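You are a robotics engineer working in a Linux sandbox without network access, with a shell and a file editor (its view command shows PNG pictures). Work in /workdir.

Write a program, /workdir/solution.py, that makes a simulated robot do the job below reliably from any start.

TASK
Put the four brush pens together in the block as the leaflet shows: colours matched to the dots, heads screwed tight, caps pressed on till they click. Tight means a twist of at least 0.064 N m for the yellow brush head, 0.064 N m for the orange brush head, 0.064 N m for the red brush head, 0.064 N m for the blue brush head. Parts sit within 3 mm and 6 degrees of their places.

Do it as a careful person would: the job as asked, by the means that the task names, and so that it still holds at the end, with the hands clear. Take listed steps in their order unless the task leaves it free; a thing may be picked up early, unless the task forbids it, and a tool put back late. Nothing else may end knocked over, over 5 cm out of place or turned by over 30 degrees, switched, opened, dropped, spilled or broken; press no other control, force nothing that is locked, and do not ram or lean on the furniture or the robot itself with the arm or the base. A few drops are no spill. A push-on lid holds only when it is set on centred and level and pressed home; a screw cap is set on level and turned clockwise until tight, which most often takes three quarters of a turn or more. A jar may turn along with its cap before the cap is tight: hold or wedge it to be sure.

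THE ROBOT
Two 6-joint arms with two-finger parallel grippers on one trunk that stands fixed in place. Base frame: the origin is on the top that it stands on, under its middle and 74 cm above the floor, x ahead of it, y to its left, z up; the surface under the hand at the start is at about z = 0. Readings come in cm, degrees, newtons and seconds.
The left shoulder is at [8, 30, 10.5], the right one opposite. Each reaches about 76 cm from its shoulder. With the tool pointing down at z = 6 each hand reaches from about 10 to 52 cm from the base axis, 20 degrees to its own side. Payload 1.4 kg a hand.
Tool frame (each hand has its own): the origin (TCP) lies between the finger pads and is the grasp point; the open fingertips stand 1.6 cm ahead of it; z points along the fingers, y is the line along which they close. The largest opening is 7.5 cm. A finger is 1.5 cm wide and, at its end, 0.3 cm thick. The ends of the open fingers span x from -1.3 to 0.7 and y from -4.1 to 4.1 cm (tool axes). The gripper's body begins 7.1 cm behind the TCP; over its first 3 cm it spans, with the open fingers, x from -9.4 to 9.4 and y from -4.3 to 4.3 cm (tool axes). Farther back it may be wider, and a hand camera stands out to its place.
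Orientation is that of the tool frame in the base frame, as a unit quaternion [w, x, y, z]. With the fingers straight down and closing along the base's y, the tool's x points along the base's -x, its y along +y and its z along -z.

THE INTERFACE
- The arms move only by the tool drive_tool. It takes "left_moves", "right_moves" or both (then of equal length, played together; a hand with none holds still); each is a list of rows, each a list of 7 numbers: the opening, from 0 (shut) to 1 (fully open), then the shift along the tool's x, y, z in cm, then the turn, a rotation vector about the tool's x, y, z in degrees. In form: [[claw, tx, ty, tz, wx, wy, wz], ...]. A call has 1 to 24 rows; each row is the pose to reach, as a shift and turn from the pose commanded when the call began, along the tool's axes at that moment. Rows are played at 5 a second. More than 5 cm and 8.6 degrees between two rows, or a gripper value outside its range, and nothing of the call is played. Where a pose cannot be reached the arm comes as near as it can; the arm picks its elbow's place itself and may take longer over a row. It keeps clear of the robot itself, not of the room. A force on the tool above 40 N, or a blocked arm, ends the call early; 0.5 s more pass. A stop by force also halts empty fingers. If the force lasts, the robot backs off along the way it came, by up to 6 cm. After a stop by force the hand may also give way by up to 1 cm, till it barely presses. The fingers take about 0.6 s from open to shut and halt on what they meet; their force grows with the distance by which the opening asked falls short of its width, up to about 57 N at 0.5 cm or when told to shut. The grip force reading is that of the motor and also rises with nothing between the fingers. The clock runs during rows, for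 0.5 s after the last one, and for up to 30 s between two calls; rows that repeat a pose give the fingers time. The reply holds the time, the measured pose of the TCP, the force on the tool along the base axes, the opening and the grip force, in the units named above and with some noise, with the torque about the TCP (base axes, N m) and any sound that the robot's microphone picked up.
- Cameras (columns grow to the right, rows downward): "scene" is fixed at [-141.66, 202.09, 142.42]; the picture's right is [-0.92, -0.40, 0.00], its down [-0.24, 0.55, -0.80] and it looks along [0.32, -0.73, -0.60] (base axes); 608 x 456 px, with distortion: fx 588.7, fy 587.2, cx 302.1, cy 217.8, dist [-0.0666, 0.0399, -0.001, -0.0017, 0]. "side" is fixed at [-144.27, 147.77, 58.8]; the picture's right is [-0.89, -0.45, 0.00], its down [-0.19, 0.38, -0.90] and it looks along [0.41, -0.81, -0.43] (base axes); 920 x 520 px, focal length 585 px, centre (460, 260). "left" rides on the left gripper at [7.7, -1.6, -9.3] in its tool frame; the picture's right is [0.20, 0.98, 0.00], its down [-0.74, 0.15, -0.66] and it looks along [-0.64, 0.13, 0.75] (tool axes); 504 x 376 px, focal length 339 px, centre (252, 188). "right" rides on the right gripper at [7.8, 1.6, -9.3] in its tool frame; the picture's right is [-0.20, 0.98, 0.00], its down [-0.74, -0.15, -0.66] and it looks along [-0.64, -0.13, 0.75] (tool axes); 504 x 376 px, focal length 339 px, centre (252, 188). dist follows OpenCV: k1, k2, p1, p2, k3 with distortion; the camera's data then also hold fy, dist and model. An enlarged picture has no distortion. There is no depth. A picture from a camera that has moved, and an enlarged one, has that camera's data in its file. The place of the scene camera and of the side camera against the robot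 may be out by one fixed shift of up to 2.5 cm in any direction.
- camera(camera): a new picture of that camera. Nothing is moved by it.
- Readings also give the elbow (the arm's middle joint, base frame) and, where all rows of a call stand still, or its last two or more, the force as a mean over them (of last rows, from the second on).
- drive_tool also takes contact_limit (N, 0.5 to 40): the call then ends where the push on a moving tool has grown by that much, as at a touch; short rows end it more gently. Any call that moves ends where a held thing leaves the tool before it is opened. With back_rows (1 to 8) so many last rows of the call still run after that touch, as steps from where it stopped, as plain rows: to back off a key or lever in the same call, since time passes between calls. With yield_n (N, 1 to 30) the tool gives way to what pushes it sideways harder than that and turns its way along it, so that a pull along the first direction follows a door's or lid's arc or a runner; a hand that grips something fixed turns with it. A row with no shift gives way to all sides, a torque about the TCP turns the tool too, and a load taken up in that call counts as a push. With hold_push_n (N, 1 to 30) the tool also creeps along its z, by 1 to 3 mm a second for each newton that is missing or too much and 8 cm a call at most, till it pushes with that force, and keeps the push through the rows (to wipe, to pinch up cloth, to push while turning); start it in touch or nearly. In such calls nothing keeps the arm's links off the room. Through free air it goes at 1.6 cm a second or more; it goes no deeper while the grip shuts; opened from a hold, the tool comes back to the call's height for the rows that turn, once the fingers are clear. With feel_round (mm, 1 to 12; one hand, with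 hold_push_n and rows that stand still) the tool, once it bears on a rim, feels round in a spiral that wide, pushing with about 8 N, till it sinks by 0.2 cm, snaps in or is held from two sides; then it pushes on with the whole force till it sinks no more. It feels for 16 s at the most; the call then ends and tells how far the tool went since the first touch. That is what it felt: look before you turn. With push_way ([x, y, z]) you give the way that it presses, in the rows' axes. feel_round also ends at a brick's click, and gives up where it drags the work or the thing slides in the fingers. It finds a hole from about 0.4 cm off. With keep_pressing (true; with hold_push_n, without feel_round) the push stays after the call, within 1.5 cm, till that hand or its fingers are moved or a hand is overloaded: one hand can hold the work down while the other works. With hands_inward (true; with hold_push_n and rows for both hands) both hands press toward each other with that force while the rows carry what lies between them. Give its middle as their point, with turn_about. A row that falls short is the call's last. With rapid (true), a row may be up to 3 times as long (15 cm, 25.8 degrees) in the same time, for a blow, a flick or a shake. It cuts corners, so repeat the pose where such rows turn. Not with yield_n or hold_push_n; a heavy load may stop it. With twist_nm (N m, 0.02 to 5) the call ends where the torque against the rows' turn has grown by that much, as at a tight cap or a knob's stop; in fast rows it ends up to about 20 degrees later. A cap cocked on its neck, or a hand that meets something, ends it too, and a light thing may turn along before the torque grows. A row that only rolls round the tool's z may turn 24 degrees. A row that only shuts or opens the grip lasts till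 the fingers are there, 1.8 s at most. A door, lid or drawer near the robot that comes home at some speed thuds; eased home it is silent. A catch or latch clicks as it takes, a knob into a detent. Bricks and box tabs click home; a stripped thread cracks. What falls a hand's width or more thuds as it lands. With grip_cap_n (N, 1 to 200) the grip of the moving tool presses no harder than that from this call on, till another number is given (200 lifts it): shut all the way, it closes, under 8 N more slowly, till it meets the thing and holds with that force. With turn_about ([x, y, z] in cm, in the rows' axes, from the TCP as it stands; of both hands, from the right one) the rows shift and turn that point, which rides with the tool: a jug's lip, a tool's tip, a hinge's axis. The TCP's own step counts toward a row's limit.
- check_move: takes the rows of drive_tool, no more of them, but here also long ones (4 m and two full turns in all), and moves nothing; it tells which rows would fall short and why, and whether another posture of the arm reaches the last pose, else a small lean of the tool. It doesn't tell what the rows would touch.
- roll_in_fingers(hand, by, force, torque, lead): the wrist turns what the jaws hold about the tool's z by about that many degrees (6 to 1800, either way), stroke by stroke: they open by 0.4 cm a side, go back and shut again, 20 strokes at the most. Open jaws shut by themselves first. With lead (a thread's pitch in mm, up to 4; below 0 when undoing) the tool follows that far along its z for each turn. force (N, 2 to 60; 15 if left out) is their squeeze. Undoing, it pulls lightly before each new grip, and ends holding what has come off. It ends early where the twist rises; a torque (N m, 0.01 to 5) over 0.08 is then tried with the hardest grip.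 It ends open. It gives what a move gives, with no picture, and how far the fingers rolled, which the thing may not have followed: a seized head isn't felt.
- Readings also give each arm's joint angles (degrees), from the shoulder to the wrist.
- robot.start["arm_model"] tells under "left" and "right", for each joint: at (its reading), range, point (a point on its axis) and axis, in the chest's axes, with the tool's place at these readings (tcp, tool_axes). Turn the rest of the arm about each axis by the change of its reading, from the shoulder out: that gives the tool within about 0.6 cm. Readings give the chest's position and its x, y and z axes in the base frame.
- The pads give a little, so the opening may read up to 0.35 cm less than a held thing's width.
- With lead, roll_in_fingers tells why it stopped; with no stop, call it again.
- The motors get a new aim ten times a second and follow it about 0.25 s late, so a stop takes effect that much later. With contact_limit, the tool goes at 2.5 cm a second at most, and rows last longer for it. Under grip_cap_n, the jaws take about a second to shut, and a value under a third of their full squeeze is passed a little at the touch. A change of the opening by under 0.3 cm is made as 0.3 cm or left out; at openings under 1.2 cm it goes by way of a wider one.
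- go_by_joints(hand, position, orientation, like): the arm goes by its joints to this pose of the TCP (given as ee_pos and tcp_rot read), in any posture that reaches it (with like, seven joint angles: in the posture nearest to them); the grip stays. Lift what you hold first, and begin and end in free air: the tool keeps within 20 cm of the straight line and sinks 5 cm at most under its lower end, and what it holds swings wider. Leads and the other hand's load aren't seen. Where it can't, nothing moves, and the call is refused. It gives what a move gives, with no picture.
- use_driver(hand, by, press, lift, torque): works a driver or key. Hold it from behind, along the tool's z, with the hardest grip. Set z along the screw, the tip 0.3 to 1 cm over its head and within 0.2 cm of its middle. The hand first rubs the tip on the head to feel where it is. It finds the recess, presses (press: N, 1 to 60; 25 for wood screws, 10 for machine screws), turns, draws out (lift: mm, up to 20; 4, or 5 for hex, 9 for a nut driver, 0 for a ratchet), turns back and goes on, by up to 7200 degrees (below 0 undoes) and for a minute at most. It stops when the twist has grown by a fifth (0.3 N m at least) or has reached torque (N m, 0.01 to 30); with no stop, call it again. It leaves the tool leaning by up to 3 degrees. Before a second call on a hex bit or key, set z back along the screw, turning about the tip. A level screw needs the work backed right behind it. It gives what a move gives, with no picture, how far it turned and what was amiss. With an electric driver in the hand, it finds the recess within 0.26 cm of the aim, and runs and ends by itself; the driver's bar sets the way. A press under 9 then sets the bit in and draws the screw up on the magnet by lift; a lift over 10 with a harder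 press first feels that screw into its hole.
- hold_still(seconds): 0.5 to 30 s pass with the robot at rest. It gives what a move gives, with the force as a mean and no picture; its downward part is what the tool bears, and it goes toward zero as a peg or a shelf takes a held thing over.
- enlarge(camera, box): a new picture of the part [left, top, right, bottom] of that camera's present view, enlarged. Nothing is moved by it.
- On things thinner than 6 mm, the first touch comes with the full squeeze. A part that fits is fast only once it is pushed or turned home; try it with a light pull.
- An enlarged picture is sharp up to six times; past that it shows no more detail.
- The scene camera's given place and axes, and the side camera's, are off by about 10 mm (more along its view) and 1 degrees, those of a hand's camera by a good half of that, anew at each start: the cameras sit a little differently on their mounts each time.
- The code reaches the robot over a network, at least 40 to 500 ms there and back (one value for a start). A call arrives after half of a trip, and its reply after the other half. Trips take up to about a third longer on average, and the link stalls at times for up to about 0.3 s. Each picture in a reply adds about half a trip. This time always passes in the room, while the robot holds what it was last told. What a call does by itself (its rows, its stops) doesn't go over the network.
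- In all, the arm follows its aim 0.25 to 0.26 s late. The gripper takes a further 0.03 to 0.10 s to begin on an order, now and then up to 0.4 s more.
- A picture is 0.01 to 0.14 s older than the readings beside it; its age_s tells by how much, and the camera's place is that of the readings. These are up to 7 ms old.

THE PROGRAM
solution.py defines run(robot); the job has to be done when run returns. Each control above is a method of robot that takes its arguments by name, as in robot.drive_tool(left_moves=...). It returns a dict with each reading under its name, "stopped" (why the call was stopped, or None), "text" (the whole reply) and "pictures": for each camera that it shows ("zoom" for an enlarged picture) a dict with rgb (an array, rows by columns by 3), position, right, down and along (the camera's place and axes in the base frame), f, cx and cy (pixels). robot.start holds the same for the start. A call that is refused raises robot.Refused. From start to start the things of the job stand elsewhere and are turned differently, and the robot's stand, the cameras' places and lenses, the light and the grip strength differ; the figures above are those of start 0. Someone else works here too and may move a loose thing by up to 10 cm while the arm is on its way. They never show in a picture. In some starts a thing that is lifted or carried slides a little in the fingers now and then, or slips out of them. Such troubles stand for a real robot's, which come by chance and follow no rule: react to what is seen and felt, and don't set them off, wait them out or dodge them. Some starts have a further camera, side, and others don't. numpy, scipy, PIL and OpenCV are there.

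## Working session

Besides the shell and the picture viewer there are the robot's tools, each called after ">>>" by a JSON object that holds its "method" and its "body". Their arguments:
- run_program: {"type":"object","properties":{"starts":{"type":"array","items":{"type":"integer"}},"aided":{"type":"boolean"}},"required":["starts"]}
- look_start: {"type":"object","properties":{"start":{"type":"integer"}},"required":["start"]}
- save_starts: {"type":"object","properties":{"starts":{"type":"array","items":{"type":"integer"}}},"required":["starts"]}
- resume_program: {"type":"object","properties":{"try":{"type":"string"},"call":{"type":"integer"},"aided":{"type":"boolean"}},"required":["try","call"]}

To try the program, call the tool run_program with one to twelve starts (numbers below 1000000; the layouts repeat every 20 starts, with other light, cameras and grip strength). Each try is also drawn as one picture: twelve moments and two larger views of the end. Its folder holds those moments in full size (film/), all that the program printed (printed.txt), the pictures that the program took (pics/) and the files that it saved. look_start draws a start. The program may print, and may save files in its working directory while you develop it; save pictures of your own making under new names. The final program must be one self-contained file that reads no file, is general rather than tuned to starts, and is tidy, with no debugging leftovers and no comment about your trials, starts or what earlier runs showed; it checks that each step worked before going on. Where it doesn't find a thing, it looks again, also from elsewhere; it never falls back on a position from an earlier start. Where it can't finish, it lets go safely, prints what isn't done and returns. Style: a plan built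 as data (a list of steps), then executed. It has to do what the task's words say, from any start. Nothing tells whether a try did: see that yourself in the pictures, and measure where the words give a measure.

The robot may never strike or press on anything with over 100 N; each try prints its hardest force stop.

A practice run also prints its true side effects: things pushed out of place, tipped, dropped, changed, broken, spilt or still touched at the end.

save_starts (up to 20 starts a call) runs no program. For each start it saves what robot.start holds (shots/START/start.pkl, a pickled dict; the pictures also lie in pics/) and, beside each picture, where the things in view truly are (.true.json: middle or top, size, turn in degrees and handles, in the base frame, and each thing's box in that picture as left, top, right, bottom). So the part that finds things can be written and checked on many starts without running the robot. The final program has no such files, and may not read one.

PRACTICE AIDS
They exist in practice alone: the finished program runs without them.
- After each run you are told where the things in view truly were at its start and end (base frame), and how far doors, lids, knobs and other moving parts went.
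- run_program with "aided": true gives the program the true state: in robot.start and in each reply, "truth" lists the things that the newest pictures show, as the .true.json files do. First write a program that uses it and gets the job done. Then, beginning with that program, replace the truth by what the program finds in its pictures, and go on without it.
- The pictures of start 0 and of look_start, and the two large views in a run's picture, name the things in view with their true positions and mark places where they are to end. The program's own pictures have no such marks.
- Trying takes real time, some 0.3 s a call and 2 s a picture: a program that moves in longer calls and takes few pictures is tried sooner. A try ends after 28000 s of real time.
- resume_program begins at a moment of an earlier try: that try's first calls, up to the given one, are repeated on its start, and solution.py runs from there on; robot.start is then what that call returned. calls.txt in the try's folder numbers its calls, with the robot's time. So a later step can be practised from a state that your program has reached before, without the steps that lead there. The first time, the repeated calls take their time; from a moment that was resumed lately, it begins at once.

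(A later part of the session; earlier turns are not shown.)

```bash
cd /workdir && cat src/a_*.py src/b_*.py
```

```text
import itertools

import cv2
import numpy as np
from scipy import ndimage, optimize
from scipy.spatial import ConvexHull
from scipy.spatial.transform import Rotation

# ---------------------------------------------------------------- geometry
# Lengths are in cm and angles in radians; a pose is a 4 x 4 matrix.

DEG = np.pi / 180
EX, EY, EZ = np.eye(3)


def unit(v):
    v = np.asarray(v, float)
    return v / np.maximum(np.linalg.norm(v, axis=-1, keepdims=True), 1e-12)


def rot(vector):
    return Rotation.from_rotvec(vector).as_matrix()


def rotvec(matrix):
    return Rotation.from_matrix(matrix).as_rotvec()


def pose(position=(0, 0, 0), axes=np.eye(3)):
    position, axes = np.asarray(position, float), np.asarray(axes, float)
    out = np.zeros(np.broadcast_shapes(position.shape[:-1], axes.shape[:-2]) + (4, 4))
    out[..., :3, :3], out[..., :3, 3], out[..., 3, 3] = axes, position, 1
    return out


def inv(frame):
    back = np.swapaxes(frame[..., :3, :3], -1, -2)
    return pose(-(back @ frame[..., :3, 3:])[..., 0], back)


def apply(frame, points):
    return np.asarray(points, float) @ frame[:3, :3].T + frame[:3, 3]


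def shifted(frame, shift):
    out = frame.copy()
    out[..., :3, 3] += shift
    return out


def nudge(six):
    """The small pose with shift six[:3] and rotation vector six[3:]."""
    return pose(six[:3], rot(six[3:]))


def as_six(frame):
    return np.concatenate([frame[:3, 3], rotvec(frame[:3, :3])])


def wrap(angle):
    return (angle + np.pi) % (2 * np.pi) - np.pi


def about(axis, angle):
    """Rotations about a coordinate axis (0, 1 or 2), for any array of angles."""
    angle = np.asarray(angle, float)
    out = np.zeros(angle.shape + (3, 3))
    i, j = (axis + 1) % 3, (axis + 2) % 3
    out[..., axis, axis] = 1
    out[..., i, i] = out[..., j, j] = np.cos(angle)
    out[..., j, i] = np.sin(angle)
    out[..., i, j] = -out[..., j, i]
    return out


# -------------------------------------------------------------- kinematics
# Joints: swing, shoulder, elbow, wrist pitch, wrist side swing, roll.

HANDS = ("left", "right")
SIDE = {"left": 1, "right": -1}
OTHER = {"left": "right", "right": "left"}
DOWN = np.diag([-1.0, 1.0, -1.0])
SHOULDER_OUT, UPPER_ARM, WRIST = 2.0, 26.4, 7.4
FOREARM, FOREARM_BEND = np.hypot(24.5, 6.0), np.arctan2(6.0, 24.5)
WRIST_TO_TCP = np.array([4.4, 0.0, 16.63])
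LOW = np.array([-148, -88, 2, -88, -88, -118]) * DEG
HIGH = np.array([148, 118, 175, 88, 88, 118]) * DEG


def arm_root(hand):
    return np.array([6.0, 30.0 * SIDE[hand], 10.5])


def joints_from_reading(hand, angles):
    a, s = np.asarray(angles) * DEG, SIDE[hand]
    return np.array([-s * a[0], a[1], a[3], a[4], s * (a[5] - np.pi / 2), s * a[6]])


def reading_from_joints(hand, q):
    s = SIDE[hand]
    return [float(a / DEG) for a in (-s * q[0], q[1], 0, q[2], q[3], s * q[4] + np.pi / 2, s * q[5])]


def links(hand, q):
    """Shoulder, elbow, both wrist centres and the tool's pose, for any array of joints."""
    q = np.asarray(q, float)
    out = np.stack([np.cos(q[..., 0]), np.sin(q[..., 0]), 0 * q[..., 0]], -1)

    def along(angle):
        return out * np.sin(angle)[..., None] + EZ * np.cos(angle)[..., None]

    pitch = q[..., 1] + q[..., 2] + q[..., 3]
    shoulder = arm_root(hand) + SHOULDER_OUT * out
    elbow = shoulder + UPPER_ARM * along(q[..., 1])
    wrist = elbow + FOREARM * along(q[..., 1] + q[..., 2] - FOREARM_BEND)
    knuckle = wrist + WRIST * along(pitch)
    axes = about(2, q[..., 0]) @ about(1, pitch - np.pi) @ about(0, q[..., 4]) @ about(2, q[..., 5]) @ DOWN
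    return shoulder, elbow, wrist, knuckle, pose(knuckle + axes @ WRIST_TO_TCP, axes)


def forward(hand, q):
    return links(hand, q)[-1]


def levers(hand, q, point):
    """How far a point of the tool moves for each radian of each joint: (6, 3)."""
    places = (forward(hand, q + 1e-5 * np.eye(7, 6)) @ np.append(point, 1))[:, :3]
    return (places[:6] - places[6]) / 1e-5


def solve(hand, tool):
    """Joints for any array of tool poses, and the room (radians) that they leave to their limits."""
    axes = tool[..., :3, :3]
    knuckle = tool[..., :3, 3] - axes @ WRIST_TO_TCP - arm_root(hand)
    swing = np.arctan2(knuckle[..., 1], knuckle[..., 0])
    m = about(2, -swing) @ axes @ DOWN
    side = -np.arcsin(np.clip(m[..., 1, 2], -1, 1))
    pitch = np.arctan2(m[..., 0, 2], m[..., 2, 2]) + np.pi
    roll = np.arctan2(m[..., 1, 0], m[..., 1, 1])
    out = np.hypot(knuckle[..., 0], knuckle[..., 1]) - SHOULDER_OUT - WRIST * np.sin(pitch)
    up = knuckle[..., 2] - WRIST * np.cos(pitch)
    cosine = (out ** 2 + up ** 2 - UPPER_ARM ** 2 - FOREARM ** 2) / (2 * UPPER_ARM * FOREARM)
    bend = np.arccos(np.clip(cosine, -1, 1))
    shoulder = np.arctan2(out, up) - np.arctan2(FOREARM * np.sin(bend), UPPER_ARM + FOREARM * np.cos(bend))
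    elbow = bend + FOREARM_BEND
    q = np.stack([swing, shoulder, elbow, pitch - shoulder - elbow, side, roll], -1)
    room = np.minimum(q - LOW, HIGH - q).min(-1)
    return q, np.minimum(room, (bend - 15 * DEG) / 2 - np.maximum(cosine - 1, 0))


def reading_pose(reply, hand):
    w, x, y, z = reply[hand + "_tcp_rot"]
    return pose(reply[hand + "_ee_pos"], Rotation.from_quat([x, y, z, w]).as_matrix())


def quaternion(axes):
    x, y, z, w = Rotation.from_matrix(axes).as_quat()
    return [float(w), float(x), float(y), float(z)]


# --------------------------------------------------------------- free space
# An arm is a set of balls; the bench is a list of boxes and cylinders.

MAX_OPEN = 7.5
FINGER_BALLS = np.array([  # tool x, tool z, radius
    (x, z, radius) for z, radius, front, back, count in (
        (1.35, 0.18, 0.42, -0.5, 2), (0.7, 0.21, 0.45, -1.0, 3), (0.0, 0.26, 0.4, -1.55, 3),
        (-0.9, 0.33, 0.33, -2.3, 4), (-2.0, 0.5, 0.2, -3.2, 4), (-3.3, 0.75, -0.1, -4.2, 4),
        (-4.8, 1.0, -0.35, -5.3, 4), (-6.2, 1.15, -0.5, -8.3, 4)) for x in np.linspace(front, back, count)])
BODY_BALLS = np.array(  # tool x, y, z, radius
    [(x, y, -8.1, 1.15) for x in (-8.4, -6.4, -4.4, -2.4, -0.5) for y in (-3.2, 0.0, 3.2) if y or x in (-8.4, -0.5)]
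    + [(-4.4, 0.0, z, 3.2) for z in (-11.0, -14.0, -17.5)] + [(-8.2, 0.0, -10.3, 1.5)])
CAMERA_BALLS = np.array([(8.7, -1.8, -10.7, 1.8), (6.0, -1.3, -11.4, 0.8), (4.0, -1.0, -11.7, 0.8),
                         (2.0, -0.7, -12.0, 0.8), (0.0, -0.3, -12.2, 0.8)])
N_FINGER = 2 * len(FINGER_BALLS)


def hand_balls(hand, width, load=None):
    """Balls of the hand in the tool's frame: fingers first, then body, camera and load."""
    x, z, r = FINGER_BALLS.T
    fingers = [np.stack([x, s * (width / 2 + r), z, r], 1) for s in (1, -1)]
    camera = CAMERA_BALLS * [1, SIDE[hand], 1, 1]
    return np.vstack(fingers + [BODY_BALLS, camera] + ([] if load is None else [load]))


def arm_balls(hand, q, local):
    """Centres (n, k, 3) and radii (k) of the hand's balls and the links' for joints (n, 6)."""
    shoulder, elbow, wrist, knuckle, tool = links(hand, q)
    on_hand = local[:, :3] @ np.swapaxes(tool[:, :3, :3], 1, 2) + tool[:, None, :3, 3]
    motor = (about(2, q[:, 0]) @ about(1, q[:, 1:4].sum(1) - np.pi))[:, :, 0]
    crook = elbow + 6.0 * (about(2, q[:, 0]) @ about(1, q[:, 1:3].sum(1) - np.pi / 2))[:, :, 2]
    centres = [knuckle + 5.6 * motor, (wrist + knuckle) / 2, wrist]
    centres += [wrist + t * (crook - wrist) for t in (0.2, 0.4, 0.6, 0.8)]
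    centres += [elbow + t * (shoulder - elbow) for t in (0.0, 0.25)]
    radii = [4.0, 3.6, 4.0, 3.6, 3.6, 3.8, 4.2, 5.5, 4.8]
    return np.concatenate([on_hand, np.stack(centres, 1)], 1), np.concatenate([local[:, 3], radii])


class Solid:
    """A box (three half sizes) or a cylinder along z (radius, half length) about its frame."""

    def __init__(self, frame, half):
        self.centre, self.axes, self.half = frame[:3, 3], frame[:3, :3], np.asarray(half, float)
        self.extent = np.abs(self.axes) @ self.half[[0, -2, -1]]

    def distance(self, points):
        local = np.abs((points - self.centre) @ self.axes)
        if len(self.half) == 2:
            local = np.stack([np.hypot(local[..., 0], local[..., 1]), local[..., 2]], -1)
        over = local - self.half
        return np.linalg.norm(np.maximum(over, 0), axis=-1) + np.minimum(over.max(-1), 0)

    def blocks(self, eye, points, grow=0.0):
        """Whether its bounding box lies between the eye and each point."""
        start, way = (eye - self.centre) @ self.axes, (points - eye) @ self.axes
        way = np.where(np.abs(way) < 1e-9, 1e-9, way)
        half = self.half[[0, -2, -1]] + grow
        a, b = (-half - start) / way, (half - start) / way
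        near, far = np.minimum(a, b).max(-1), np.maximum(a, b).min(-1)
        return (near < far) & (far > 0) & (near < 1)


def gaps(centres, radii, solids, far=5.0):
    """The free distance of each ball from the solids, up to far."""
    points = centres.reshape(-1, 3)
    size = np.broadcast_to(radii, centres.shape[:-1]).ravel()
    gap = np.full(len(points), far)
    for solid in solids:
        near = np.flatnonzero(np.abs(points[:, 1] - solid.centre[1]) < solid.extent[1] + size + gap)
        reach = (size + gap)[near, None]
        near = near[(np.abs(points[near] - solid.centre) < solid.extent + reach).all(1)]
        gap[near] = np.minimum(gap[near], solid.distance(points[near]) - size[near])
    return gap.reshape(centres.shape[:-1])


def ball_gaps(centres, radii, others, other_radii):
    """The least distance between each set of balls and one other set."""
    squares = (centres ** 2).sum(-1)[..., None] + (others ** 2).sum(-1) - 2 * centres @ others.T
    return (np.sqrt(np.maximum(squares, 0)) - radii[:, None] - other_radii).min((-1, -2))


def balls_block(eye, points, centres, radii):
    """Whether any ball lies on the line of sight from an eye to each point."""
    way = points - eye
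    to_ball = centres - np.asarray(eye)[..., None, :]
    t = np.clip((to_ball * way[:, None]).sum(-1) / (way ** 2).sum(-1)[:, None], 0, 1)
    return (np.linalg.norm(to_ball - t[..., None] * way[:, None], axis=-1) < radii).any(1)


def joint_line(a, b, step=2.0 * DEG):
    count = int(np.ceil(np.abs(b - a).max() / step)) + 1
    return a + np.linspace(0, 1, max(count, 2))[:, None] * (b - a)


def find_path(start, goal, free, rng, tries=400):
    """Corner points of a free path in joint space (two growing trees), or None."""
    def clear(a, b):
        line = joint_line(a, b)
        return free(line[::5]).all() and free(line).all()

    if clear(start, goal):
        return [start, goal]
    spread = np.array([25, 25, 25, 35, 30, 30]) * DEG
    raised = (start + goal) / 2 - np.array([0, 15, 0, 10, 0, 0]) * DEG
    samples = np.clip(raised + rng.normal(size=(tries, 6)) * spread * rng.uniform(0.2, 1.5, (tries, 1)),
                      LOW + 6 * DEG, HIGH - 6 * DEG)
    samples = samples[(samples[:, 2] > 40 * DEG) & free(samples)]
    samples = samples[np.argsort(np.linalg.norm(samples - start, axis=1) + np.linalg.norm(samples - goal, axis=1))]
    trees = ([[start]], [[goal]])
    for sample in samples[:150]:
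        grown = []
        for tree in trees:
            nearest = sorted(tree[1:], key=lambda path: np.abs(path[-1] - sample).max())[:2]
            grown.append(next((path + [sample] for path in tree[:1] + nearest if clear(path[-1], sample)), None))
            if grown[-1]:
                tree.append(grown[-1])
        if all(grown):
            return grown[0] + grown[1][-2::-1]
    return None
```

```bash
cd /workdir && cat src/c_*.py src/d_*.py
```

```text
# ------------------------------------------------------------------ pictures
# Things are drawn as convex pieces, whose outlines are matched to the pictures' edges.

COLOURS = ("yellow", "orange", "red", "blue")
MATERIALS = COLOURS + ("paint", "mat", "wood", "grey", "white", "black", "hole")
NEUTRAL = np.isin(MATERIALS, ("grey", "white"))
PLAIN_EDGE = 0.15
MAT_TINT = np.array([62.0, 88.0, 81.0])


def ramp(value, zero, one):
    return np.clip((value - zero) / (one - zero), 0, 1)


def band(value, a, b, c, d):
    return np.minimum(ramp(value, a, b), ramp(value, d, c))


def hue_saturation_value(rgb):
    hsv = cv2.cvtColor(np.ascontiguousarray(rgb, np.float32), cv2.COLOR_RGB2HSV)
    return (hsv[..., 0] + 60) % 360 - 60, hsv[..., 1], hsv[..., 2]


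def mat_colour(rgb):
    """The median colour of the green mat in a raw picture, or None."""
    rgb = cv2.GaussianBlur(rgb, (0, 0), 1.5)[::3, ::3] / 255
    h, s, v = hue_saturation_value(rgb)
    green = (h > 110) & (h < 200) & (s > 0.16) & (v > 0.16)
    return np.median(rgb[green], 0) if green.sum() > 400 else None


def material_maps(rgb):
    """For each pixel, how well its colour suits each material (0 to 1)."""
    h, s, v = hue_saturation_value(cv2.GaussianBlur(rgb, (0, 0), 0.7))
    lit = ramp(v, 0.05, 0.12)
    plain = ramp(s - 0.008 / (v + 0.01), 0.25, 0.17)
    mat = band(h, 95, 130, 190, 205) * band(s, 0.1, 0.18, 0.6, 0.7) * ramp(v, 0.02, 0.06)
    plain = plain * (1 - mat)
    paints = [
        band(h, 36, 40, 60, 68) * ramp(s + 0.015 * np.clip(h - 42, 0, 10), 0.52, 0.64) * lit,
        band(h, 8, 13, 27, 33) * ramp(s + 0.015 * np.clip(27 - h, -4, 8), 0.6, 0.72) * lit,
        band(h, -25, -15, 6, 11) * ramp(s, 0.38, 0.52) * lit,
        band(h, 203, 212, 240, 250) * ramp(s, 0.3, 0.45) * lit]
    return np.stack(paints + [
        np.max(paints, 0),
        mat,
        band(h, 14, 22, 46, 60) * band(s, 0.06, 0.14, 0.6, 0.72) * ramp(v * s, 0.035, 0.07),
        plain * ramp(v, -0.1, 0.2),
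        plain * ramp(v, 0.1, 0.45),
        plain * ramp(v, 0.5, 0.36),
        ramp(v / (ndimage.maximum_filter(v, 25) + 0.01), 0.9, 0.55)], -1).astype(np.float16)


class Shot:
    """A hand camera's picture. Its pose is first the expected one and then the measured one."""

    def __init__(self, picture, gain, camera):
        self.rgb = (picture["rgb"] * (gain / 255)).astype(np.float32)
        self.maps = material_maps(self.rgb)
        self.light = np.log(cv2.GaussianBlur(self.rgb.mean(2), (0, 0), 1.0) + 0.08)
        self.f, self.centre = picture["f"], np.array([picture["cx"], picture["cy"]]) - 0.5
        self.size = np.array(self.rgb.shape[1::-1])
        self.camera = camera
        self.covers = []

    def project(self, points):
        seen = apply(inv(self.camera), points)
        return seen[..., :2] / np.maximum(seen[..., 2:], 1e-3) * self.f + self.centre

    def rays(self, pixels):
        flat = (np.asarray(pixels, float) - self.centre) / self.f
        return np.concatenate([flat, np.ones_like(flat[..., :1])], -1) @ self.camera[:3, :3].T

    def on_level(self, pixels, height):
        rays, eye = self.rays(pixels), self.camera[:3, 3]
        return eye + rays * ((height - eye[2]) / np.minimum(rays[..., 2:], -1e-3))

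    def shows(self, pixels, margin=3):
        return ((pixels > margin) & (pixels < self.size - 1 - margin)).all(-1)

    def suits(self, pixels, material):
        cell = np.clip((pixels + 0.5).astype(int), 0, self.size - 1)
        return self.maps[cell[..., 1], cell[..., 0], material].astype(np.float32)

    def bounds(self, pixels, normals, material):
        """How much it looks as if a material ended between the pixels less and plus the normals."""
        inside, outside = (np.clip((pixels + s * normals + 0.5).astype(int), 0, self.size - 1) for s in (-1, 1))
        inner, outer = (self.maps[at[..., 1], at[..., 0], material].astype(np.float32) for at in (inside, outside))
        apart = 1 - 0.85 * outer
        if NEUTRAL[material].any():
            step = self.light[inside[..., 1], inside[..., 0]] - self.light[outside[..., 1], outside[..., 0]]
            apart = np.maximum(apart, 0.8 * NEUTRAL[material] * ramp(np.abs(step), 0.05, 0.4))
        return inner * apart

    def flow(self, points, pivot):
        """How the points' pixels move with a shift and a turn about the pivot: (n, 2, 6)."""
        seen = apply(inv(self.camera), points)
        lens = np.zeros((len(points), 2, 3))
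        lens[:, 0, 0] = lens[:, 1, 1] = 1
        lens[:, :, 2] = -seen[:, :2] / seen[:, 2:]
        shift = (lens * (self.f / seen[:, 2])[:, None, None]) @ self.camera[:3, :3].T
        return np.concatenate([shift, np.cross((points - pivot)[:, None], shift)], 2)


def camera_pose(picture):
    u, _, v = np.linalg.svd(np.stack([picture["right"], picture["down"], picture["along"]], 1))
    return pose(picture["position"], u @ v)


class Piece:
    """A convex piece of one material. One that has a facing is flat and seen from that side only."""

    def __init__(self, corners, material, facing=None, weight=1.0):
        self.corners, self.material = np.asarray(corners, float), MATERIALS.index(material)
        self.facing, self.weight = facing, weight
        if facing is None:
            self.planes = np.unique(ConvexHull(self.corners).equations.round(5), axis=0)

    def moved(self, frame):
        facing = None if self.facing is None else frame[:3, :3] @ self.facing
        return Piece(apply(frame, self.corners), MATERIALS[self.material], facing, self.weight)

    def entry(self, frame, eye, points):
        """Where (0 at the eye, 1 at the point) each line of sight enters the piece; inf if it misses."""
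        back = inv(frame)
        start, ends = apply(back, eye), apply(back, points)
        middle = (self.corners.min(0) + self.corners.max(0)) / 2
        radius = np.linalg.norm(self.corners - middle, axis=1).max()
        near = np.linalg.norm(np.cross(unit(ends - start), middle - start), axis=1) < radius
        out = np.full(len(points), np.inf)
        if near.any():
            slope = (ends[near] - start) @ self.planes[:, :3].T + 1e-12
            t = -(self.planes[:, :3] @ start + self.planes[:, 3]) / slope
            first, last = np.where(slope < 0, t, 0).max(1), np.where(slope > 0, t, np.inf).min(1)
            out[near] = np.where(first < last, first, np.inf)
        return out


def first_hit(eye, points, bodies):
    """The nearest entry of each line of sight into the bodies, and the material there."""
    nearest, material = np.full(len(points), np.inf), np.full(len(points), -1)
    for pieces, frame in bodies:
        for piece in pieces:
            if piece.facing is None:
                entry = piece.entry(frame, eye, points)
                material[entry < nearest] = piece.material
                nearest = np.minimum(nearest, entry)
    return nearest, material


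class Outline:
    """Points along the visible outlines of a body's pieces, with their outward normals in the picture."""

    def __init__(self, shot, pieces, frame, others=(), spacing=4.0, margin=3.0):
        eye, rows = shot.camera[:3, 3], [np.zeros((0, 8))]
        for index, piece in enumerate(pieces):
            corners = apply(frame, piece.corners)
            corners = corners[(corners - eye) @ shot.camera[:3, 2] > 1.0]
            if len(corners) < 3 or not piece.weight:
                continue
            if piece.facing is not None and (frame[:3, :3] @ piece.facing) @ unit(eye - corners.mean(0)) < 0.1:
                continue
            pixels = shot.project(corners)
            ring = cv2.convexHull(pixels.astype(np.float32), returnPoints=False)[:, 0]
            after = np.roll(ring, -1)
            sides = pixels[after] - pixels[ring]
            ends = np.concatenate([[0], np.cumsum(np.linalg.norm(sides, axis=1))])
            marks = np.arange(spacing / 2, ends[-1], spacing)
            side = np.searchsorted(ends, marks, "right") - 1
            t = (marks - ends[side]) / (ends[side + 1] - ends[side])
            depth = (corners - eye) @ shot.camera[:3, 2]
            a, b = ring[side], after[side]
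            t = t * depth[a] / (t * depth[a] + (1 - t) * depth[b])
            rows.append(np.column_stack([corners[a] + t[:, None] * (corners[b] - corners[a]),
                                         unit(sides[side, ::-1] * [1, -1]),
                                         np.tile([piece.material, piece.weight, index], (len(t), 1))]))
        rows = np.vstack(rows)
        self.whole = len(rows)
        rows = rows[shot.shows(shot.project(rows[:, :3]))]
        points, pixels = rows[:, :3], shot.project(rows[:, :3])
        depth = ((points - eye) @ shot.camera[:3, 2])[:, None]
        beside = [eye + shot.rays(pixels + s * margin * rows[:, 3:5]) * depth for s in (1, -1)]
        slack = 1 - 0.12 / np.linalg.norm(points - eye, axis=1)
        others = list(others) + shot.covers
        outside, behind = first_hit(eye, beside[0], others + [(pieces, frame)])
        keep = (first_hit(eye, points, [(pieces, frame)])[0] > slack) & (first_hit(eye, beside[1], others)[0] > slack)
        keep &= (behind != rows[:, 5]) & ((outside > slack) | (first_hit(eye, beside[0], others)[0] > slack))
        rows = rows[keep]
        self.points, self.pixels, self.normals = rows[:, :3], pixels[keep], rows[:, 3:5]
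        self.material, self.weight, self.piece = rows[:, 5].astype(int), rows[:, 6], rows[:, 7].astype(int)

    def __len__(self):
        return len(self.points)


def edge_offsets(shot, outline, reach):
    """The three likeliest edges along each normal: their offsets in pixels and their strengths.

    Any edge has a strength of up to PLAIN_EDGE, one where the right material ends of up to 1.
    """
    steps = np.arange(-reach - 5, reach + 5.01, 0.5)
    at = (outline.pixels[:, None] + steps[:, None] * outline.normals[:, None]).astype(np.float32)
    along = (outline.normals[:, None, ::-1] * [1, -1]).astype(np.float32)
    rgb = sum(cv2.remap(shot.rgb, at + s * along, None, cv2.INTER_LINEAR, borderMode=cv2.BORDER_REPLICATE)
              for s in (-1.2, 0, 1.2)) / 3
    slope = np.linalg.norm(ndimage.gaussian_filter1d(rgb, 1.3, axis=1, order=1), axis=2) * 2
    suits = ndimage.uniform_filter1d(shot.suits(at, outline.material[:, None]), 7, axis=1)
    light = ndimage.uniform_filter1d(rgb.mean(2), 5, axis=1) + 0.03
    inner, outer = np.roll(suits, 6, 1), np.roll(suits, -5, 1)
    step = np.log(np.roll(light, -5, 1) / np.roll(light, 5, 1))
    black, hole = (outline.material[:, None] == MATERIALS.index(name) for name in ("black", "hole"))
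    stands_out = ramp(np.where(NEUTRAL[outline.material, None], 0.7 * np.abs(step), step * (black | hole)), 0.05, 0.36)
    contrast = slope / (light + 0.1)
    strength = np.maximum(np.where(hole, stands_out, inner * np.maximum(1 - 0.75 * outer, stands_out)), PLAIN_EDGE)
    strength *= contrast / (contrast + 0.06)
    before, after = np.roll(slope, 1, 1), np.roll(slope, -1, 1)
    strength *= (slope >= before) & (slope > after) & (np.abs(steps) <= reach) & shot.shows(at, 1)
    exact = steps + 0.25 * (before - after) / np.minimum(before + after - 2 * slope, -1e-6)
    best = np.argsort(-strength, 1)[:, :3]
    return np.clip(np.take_along_axis(exact, best, 1), -99, 99), np.take_along_axis(strength, best, 1)


class Fit:
    """The pose of a body that best suits some pictures, near a guess.

    spread (6 x k) holds the ways in which the guess may be wrong, as shifts and turns about the pivot.
    """

    def __init__(self, shots, pieces, guess, spread, pivot=None, others=(), spacing=4.0):
        self.shots, self.pieces, self.guess, self.others, self.spacing = shots, pieces, guess, others, spacing
        self.spread = np.diag(spread) if np.ndim(spread) == 1 else spread
        self.pivot = guess[:3, 3] if pivot is None else pivot
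        self.error = np.zeros(self.spread.shape[1])
        self.information, self.match, self.count, self.seen = np.zeros((6, 6)), 0.0, 0, 0.0
        self.search()
        for reach, scales in ((7, (4.0, 3.0, 2.0, 1.5, 1.0)), (3, (1.0, 0.8, 0.7, 0.7))):
            self.refine(reach, scales)

    @property
    def frame(self):
        return pose(self.pivot) @ nudge(self.spread @ self.error) @ pose(-self.pivot) @ self.guess

    def outlines(self, spacing):
        pivot = self.pivot + (self.spread @ self.error)[:3]
        found = [(shot, Outline(shot, self.pieces, self.frame, self.others, spacing)) for shot in self.shots]
        return [(shot, line, shot.flow(line.points, pivot)) for shot, line in found if len(line)]

    def search(self):
        """Tries many poses for the one whose outline has its own materials just inside it."""
        rng, size = np.random.default_rng(0), len(self.error)
        for width in (1.0, 0.3):
            views = self.outlines(1.5 * self.spacing)
            if not views:
                return
            swing = max(np.median(np.linalg.norm(flow @ self.spread, axis=(1, 2))) for _, _, flow in views)
            if swing * width < 3:
                return
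            tries = rng.normal(size=(1500, size)) * width * rng.uniform(0.3, 1.5, (1500, 1))
            for round_ in range(7):
                gap = max(2.0, min(6.0, swing * width / 3) * 0.8 ** round_)
                score = np.hstack([self.contrast(*view, tries, gap) for view in views]).mean(1)
                score -= 0.004 * ((self.error + tries) ** 2).sum(1)
                elite = tries[np.argsort(-score)[:30]]
                noise = rng.normal(size=(500, 30)) @ (elite - elite.mean(0)) / np.sqrt(30)
                noise = noise * rng.uniform(0.1, 1, (500, 1)) + rng.normal(size=(500, size)) / swing
                tries = np.vstack([elite, elite[rng.integers(0, 15, 500)] + noise])
            self.error = self.error + elite[0]

    def contrast(self, shot, line, flow, tries, gap):
        some = slice(None, None, 1 + len(line) // 250)
        moved = line.pixels[some] + (tries @ (flow[some] @ self.spread).reshape(-1, tries.shape[1]).T).reshape(
            len(tries), -1, 2)
        return shot.bounds(moved, gap * line.normals[some], line.material[some])

    def refine(self, reach, scales):
        views = self.outlines(self.spacing)
        if not views:
            self.information, self.match, self.count, self.seen = np.zeros((6, 6)), 0.0, 0, 0.0
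            return
        offsets, strength = (np.vstack(part) for part in zip(*[edge_offsets(s, line, reach) for s, line, _ in views]))
        across = np.vstack([np.einsum("ni,nij->nj", line.normals, flow) for _, line, flow in views])
        trust = np.concatenate([line.weight for _, line, _ in views])
        slope, start = across @ self.spread, self.error
        for scale in scales:
            miss = offsets - (slope @ (self.error - start))[:, None]
            vote = strength * np.exp(-0.5 * (miss / scale) ** 2)
            total = vote.sum(1) + 1e-9
            weight = trust * total / (total + 0.25) * total.clip(0, 0.5) * 2 / max(scale, 1.0) ** 2
            pull = slope.T @ (weight * (vote * miss).sum(1) / total) - self.error
            self.error = self.error + np.linalg.solve(slope.T @ (weight[:, None] * slope) + np.eye(len(start)), pull)
        self.information = across.T @ (weight[:, None] * across)
        self.count = int((total > PLAIN_EDGE).sum())
        self.match = self.count / len(total)
        self.seen = max(len(line) / line.whole for _, line, _ in views)
        self.views, self.votes, self.miss = views, total, (vote * miss).sum(1) / total


# -------------------------------------------------------------------- things
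# A part's frame has its origin at the foot and z toward the top. The bench's frame lies on the
# table under the block's middle, with x away from the robot and y along the row of holes.

KINDS = ("barrel", "cartridge", "head", "cap")
LENGTH = {"barrel": 8.6, "cartridge": 9.2, "head": 5.8, "cap": 3.7}
RADIUS = {"barrel": 0.89, "cartridge": 0.58, "head": 1.08, "cap": 0.99}
MAT_HALF, MAT_TOP = (14.95, 40.97), 0.9
BLOCK_HALF, BLOCK_TOP, HOLE_HALF = (3.6, 11.59), 4.9, 0.96
HOLES = [(0.6, y) for y in (8.4, 2.8, -2.8, -8.4)]
DOTS = [(-2.1, y) for _, y in HOLES]
RACKS = {"barrel": ((2.5, 10.73), (8.0, 27.8), 3.5), "cartridge": ((2.0, 10.73), (8.0, -27.8), 4.3)}
SLOTS = {kind: [(x, y + 5.2 * (i - 1.5), 1.3) for i in range(4)] for kind, (_, (x, y), _) in RACKS.items()}
PEGS, PEG_RADIUS, PEG_TOP = [(-4.0, y) for slots in SLOTS.values() for _, y, _ in slots], 0.52, 1.95
ROOM = [Solid(pose((-3, 0, 35)), (7, 35)), Solid(pose((0, -88, 35)), (100, 15, 100))] + [
    Solid(pose(arm_root(hand) - 3.5 * EZ), (6.5, 7)) for hand in HANDS]
TABLE = Solid(pose((0, 0, -50)), (200, 200, 50))


def ring(radius, z, centre=(0, 0)):
    angles = np.arange(20) * np.pi / 10
    return np.stack([centre[0] + radius * np.cos(angles), centre[1] + radius * np.sin(angles), z + 0 * angles], 1)


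def lathe(*profile, centre=(0, 0)):
    return np.vstack([ring(radius, z, centre) for radius, z in profile])


def slab(half, heights, centre=(0, 0)):
    xs, ys = (np.linspace(-h, h, int(h / 1.5) + 2) for h in half)
    return np.array([(centre[0] + x, centre[1] + y, z) for z in heights for x in xs for y in ys
                     if abs(x) == half[0] or abs(y) == half[1]])


def box(frame, half, top, centre=(0, 0)):
    return Solid(frame @ pose((*centre, top / 2 - 1)), (*half, top / 2 + 1))


def part_pieces(kind, colour):
    if kind == "barrel":
        square = [(a * x, b * y, z) for z in (0, 8.0) for a in (1, -1) for b in (1, -1)
                  for x, y in ((0.855, 0.66), (0.8, 0.8), (0.66, 0.855))]
        return [Piece(square, colour), Piece(lathe((0.76, 8.0), (0.76, 8.57)), colour),
                Piece(ring(0.62, 8.57), "hole", EZ, 0.3)]
    if kind == "cartridge":
        return [Piece(lathe((0.37, 0), (0.57, 0.18), (0.57, 1.62)), colour), Piece(lathe((0.58, 1.62), (0.58, 2.43)), "white"),
                Piece(lathe((0.57, 2.43), (0.57, 6.77)), colour), Piece(lathe((0.58, 6.77), (0.58, 7.58)), "white"),
                Piece(lathe((0.57, 7.58), (0.57, 9.02), (0.37, 9.2)), colour)]
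    if kind == "head":
        return [Piece(lathe((1.1, 0), (1.1, 2.77)), "grey"),
                Piece(lathe((0.72, 2.77), (0.72, 3.58), (0.46, 3.97)), colour),
                Piece(lathe((0.34, 3.97), (0.39, 4.7), (0.04, 5.8)), "white")]
    return [Piece(lathe((1.0, 0), (1.0, 3.31), (0.83, 3.69)), colour)]


def finger_pieces(s):
    def piece(weight, *rows):
        return Piece([(x, s * y, z) for x, z, *ys in rows for y in ys], "black", weight=weight)

    return [piece(1, (0.667, 1.431, -0.035, 0.24), (-0.412, 1.382, -0.035, 0.23), (-0.749, 1.182, -0.035, 0.23),
                  (-4.491, -3, 0.166, 0.4), (0.655, -1.155, 0.166, 0.722)),
            piece(1, (0.655, -1.155, 0.166, 0.722), (0.666, -3, 0.166, 1.471), (-3, -3, 0.2, 0.4)),
            piece(0, (-4.59, -3, 0, 0.5), (0.72, -2.95, 0, 1.52), (-1.9, -5.5, 0, 2.2), (-5.8, -4, 0, 1),
                  (0.7, -5.5, 0, 2.3), (0.7, -7, 0, 2.3), (-7.5, -7, 0, 2.2))]


FINGERS = {s: finger_pieces(s) for s in (1, -1)}
PALM = [Piece(slab((5.2, 4.3), (-7.1, -9.3), (-4.3, 0)), "black", weight=0),
        Piece(lathe((3.2, -9.3), (3.2, -20), centre=(-4.4, 0)), "black", weight=0)]
FURNITURE = ([Piece(slab(MAT_HALF, [MAT_TOP]), "mat", EZ, 0.5)]
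             + [Piece(slab(half, (MAT_TOP, top), centre), "wood") for half, centre, top in RACKS.values()]
             + [Piece(lathe((PEG_RADIUS, MAT_TOP), (PEG_RADIUS, PEG_TOP), centre=peg), "wood") for peg in PEGS])
BLOCK = ([Piece(slab(BLOCK_HALF, (1.43, BLOCK_TOP)), "wood")]
         + [Piece(slab((HOLE_HALF, HOLE_HALF), [BLOCK_TOP], hole), "hole", EZ) for hole in HOLES]
         + [Piece(ring(0.79, BLOCK_TOP, dot), "paint", EZ) for dot in DOTS])


def lying_axes(heading):
    """The axes of a part that lies with its top toward the heading; its x points down."""
    return about(2, heading) @ about(1, np.pi / 2)


class Part:
    def __init__(self, kind, colour):
        self.kind, self.colour, self.name = kind, colour, f"{colour} {kind}"
        self.length, self.radius, self.pieces = LENGTH[kind], RADIUS[kind], part_pieces(kind, colour)
        self.frame = self.last_seen = None
        self.held = False

    def point(self, height):
        return apply(self.frame, (0, 0, height))

    @property
    def middle(self):
        return self.point(self.length / 2)

    @property
    def upright(self):
        return self.frame[2, 2] > 0.8

    def solids(self, frame=None):
        frame, r = self.frame if frame is None else frame, self.radius
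        if self.kind == "head":
            return [Solid(frame @ pose((0, 0, 1.4)), (r, 1.4)), Solid(frame @ pose((0, 0, 4.3)), (0.6, 1.5))]
        half = (r, r, self.length / 2) if self.kind == "barrel" else (r, self.length / 2)
        return [Solid(frame @ pose((0, 0, self.length / 2)), half)]

    def balls(self, frame):
        heights = np.linspace(0.6 * self.radius, self.length - 0.6 * self.radius, int(self.length) + 1)
        return np.column_stack([apply(frame, heights[:, None] * EZ), np.full(len(heights), 1.2 * self.radius)])

    def spread(self, frame, shift, turn):
        """Ways for a fit to move it: shifts along the base's axes and turns about its own."""
        out = np.zeros((6, 6))
        out[:3, :3] = np.diag(np.broadcast_to(shift, 3))
        out[3:, 3:] = frame[:3, :3] * np.broadcast_to(turn, 3) * DEG
        return out if self.kind == "barrel" else out[:, :5]


class Bench:
    """All that is known of the work place."""

    def __init__(self):
        self.frame = self.block = None
        self.parts = {(kind, colour): Part(kind, colour) for kind in KINDS for colour in COLOURS}
        self.dot_votes = np.zeros((len(COLOURS), len(DOTS)))

    def resting(self, skip=()):
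        return [p for p in self.parts.values() if p.frame is not None and not p.held and p not in skip]

    def missing(self):
        return [p for p in self.parts.values() if p.frame is None]

    @property
    def leaflet(self):
        return box(self.frame, (10, 26.5), 27.5, (28.1, 0))

    def ground(self):
        return [TABLE] + ([] if self.frame is None else [box(self.frame, MAT_HALF, MAT_TOP)])

    def obstacles(self, skip=()):
        if self.frame is None:
            return ROOM + [box(np.eye(4), (30, 70), 12.0, (48, 0)), box(np.eye(4), (10, 45), 29.0, (54, 0))]
        out = ROOM + [self.leaflet, box(self.block, np.add(BLOCK_HALF, 0.1), BLOCK_TOP)]
        out += [Solid(self.frame @ pose((*peg, 0)), (PEG_RADIUS, PEG_TOP)) for peg in PEGS]
        unseen = {part.kind for part in self.missing()}
        for kind, (half, centre, top) in RACKS.items():
            out.append(box(self.frame, half, 10.6 if kind in unseen else top, centre))
        return out + [solid for part in self.resting(skip) for solid in part.solids()]

    def bodies(self, skip=()):
        return [(FURNITURE, self.frame), (BLOCK, self.block)] + [(p.pieces, p.frame) for p in self.resting(skip)]

    def unseen_slots(self):
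        """Stand-ins for what may still stand unseen in the racks."""
        unseen, feet = {part.kind for part in self.missing()}, [part.point(0) for part in self.resting()]
        frames = [(kind, self.frame @ pose(slot)) for kind in unseen & set(SLOTS) for slot in SLOTS[kind]]
        return [(self.parts[kind, COLOURS[0]].pieces, frame) for kind, frame in frames
                if all(np.linalg.norm(foot - frame[:3, 3]) > 1 for foot in feet)]

    def inside_mat(self, point):
        """How far a point is inside the mat's edge, seen from above."""
        return (MAT_HALF - np.abs(apply(inv(self.frame), point)[..., :2])).min(-1)

    def level(self, point):
        return MAT_TOP if self.inside_mat(point) > 0 else 0.0

    def hole(self, colour):
        """Where the hole beside the dot of this colour is, in the block's frame."""
        _, dots = optimize.linear_sum_assignment(-self.dot_votes)
        return HOLES[dots[COLOURS.index(colour)]]
```

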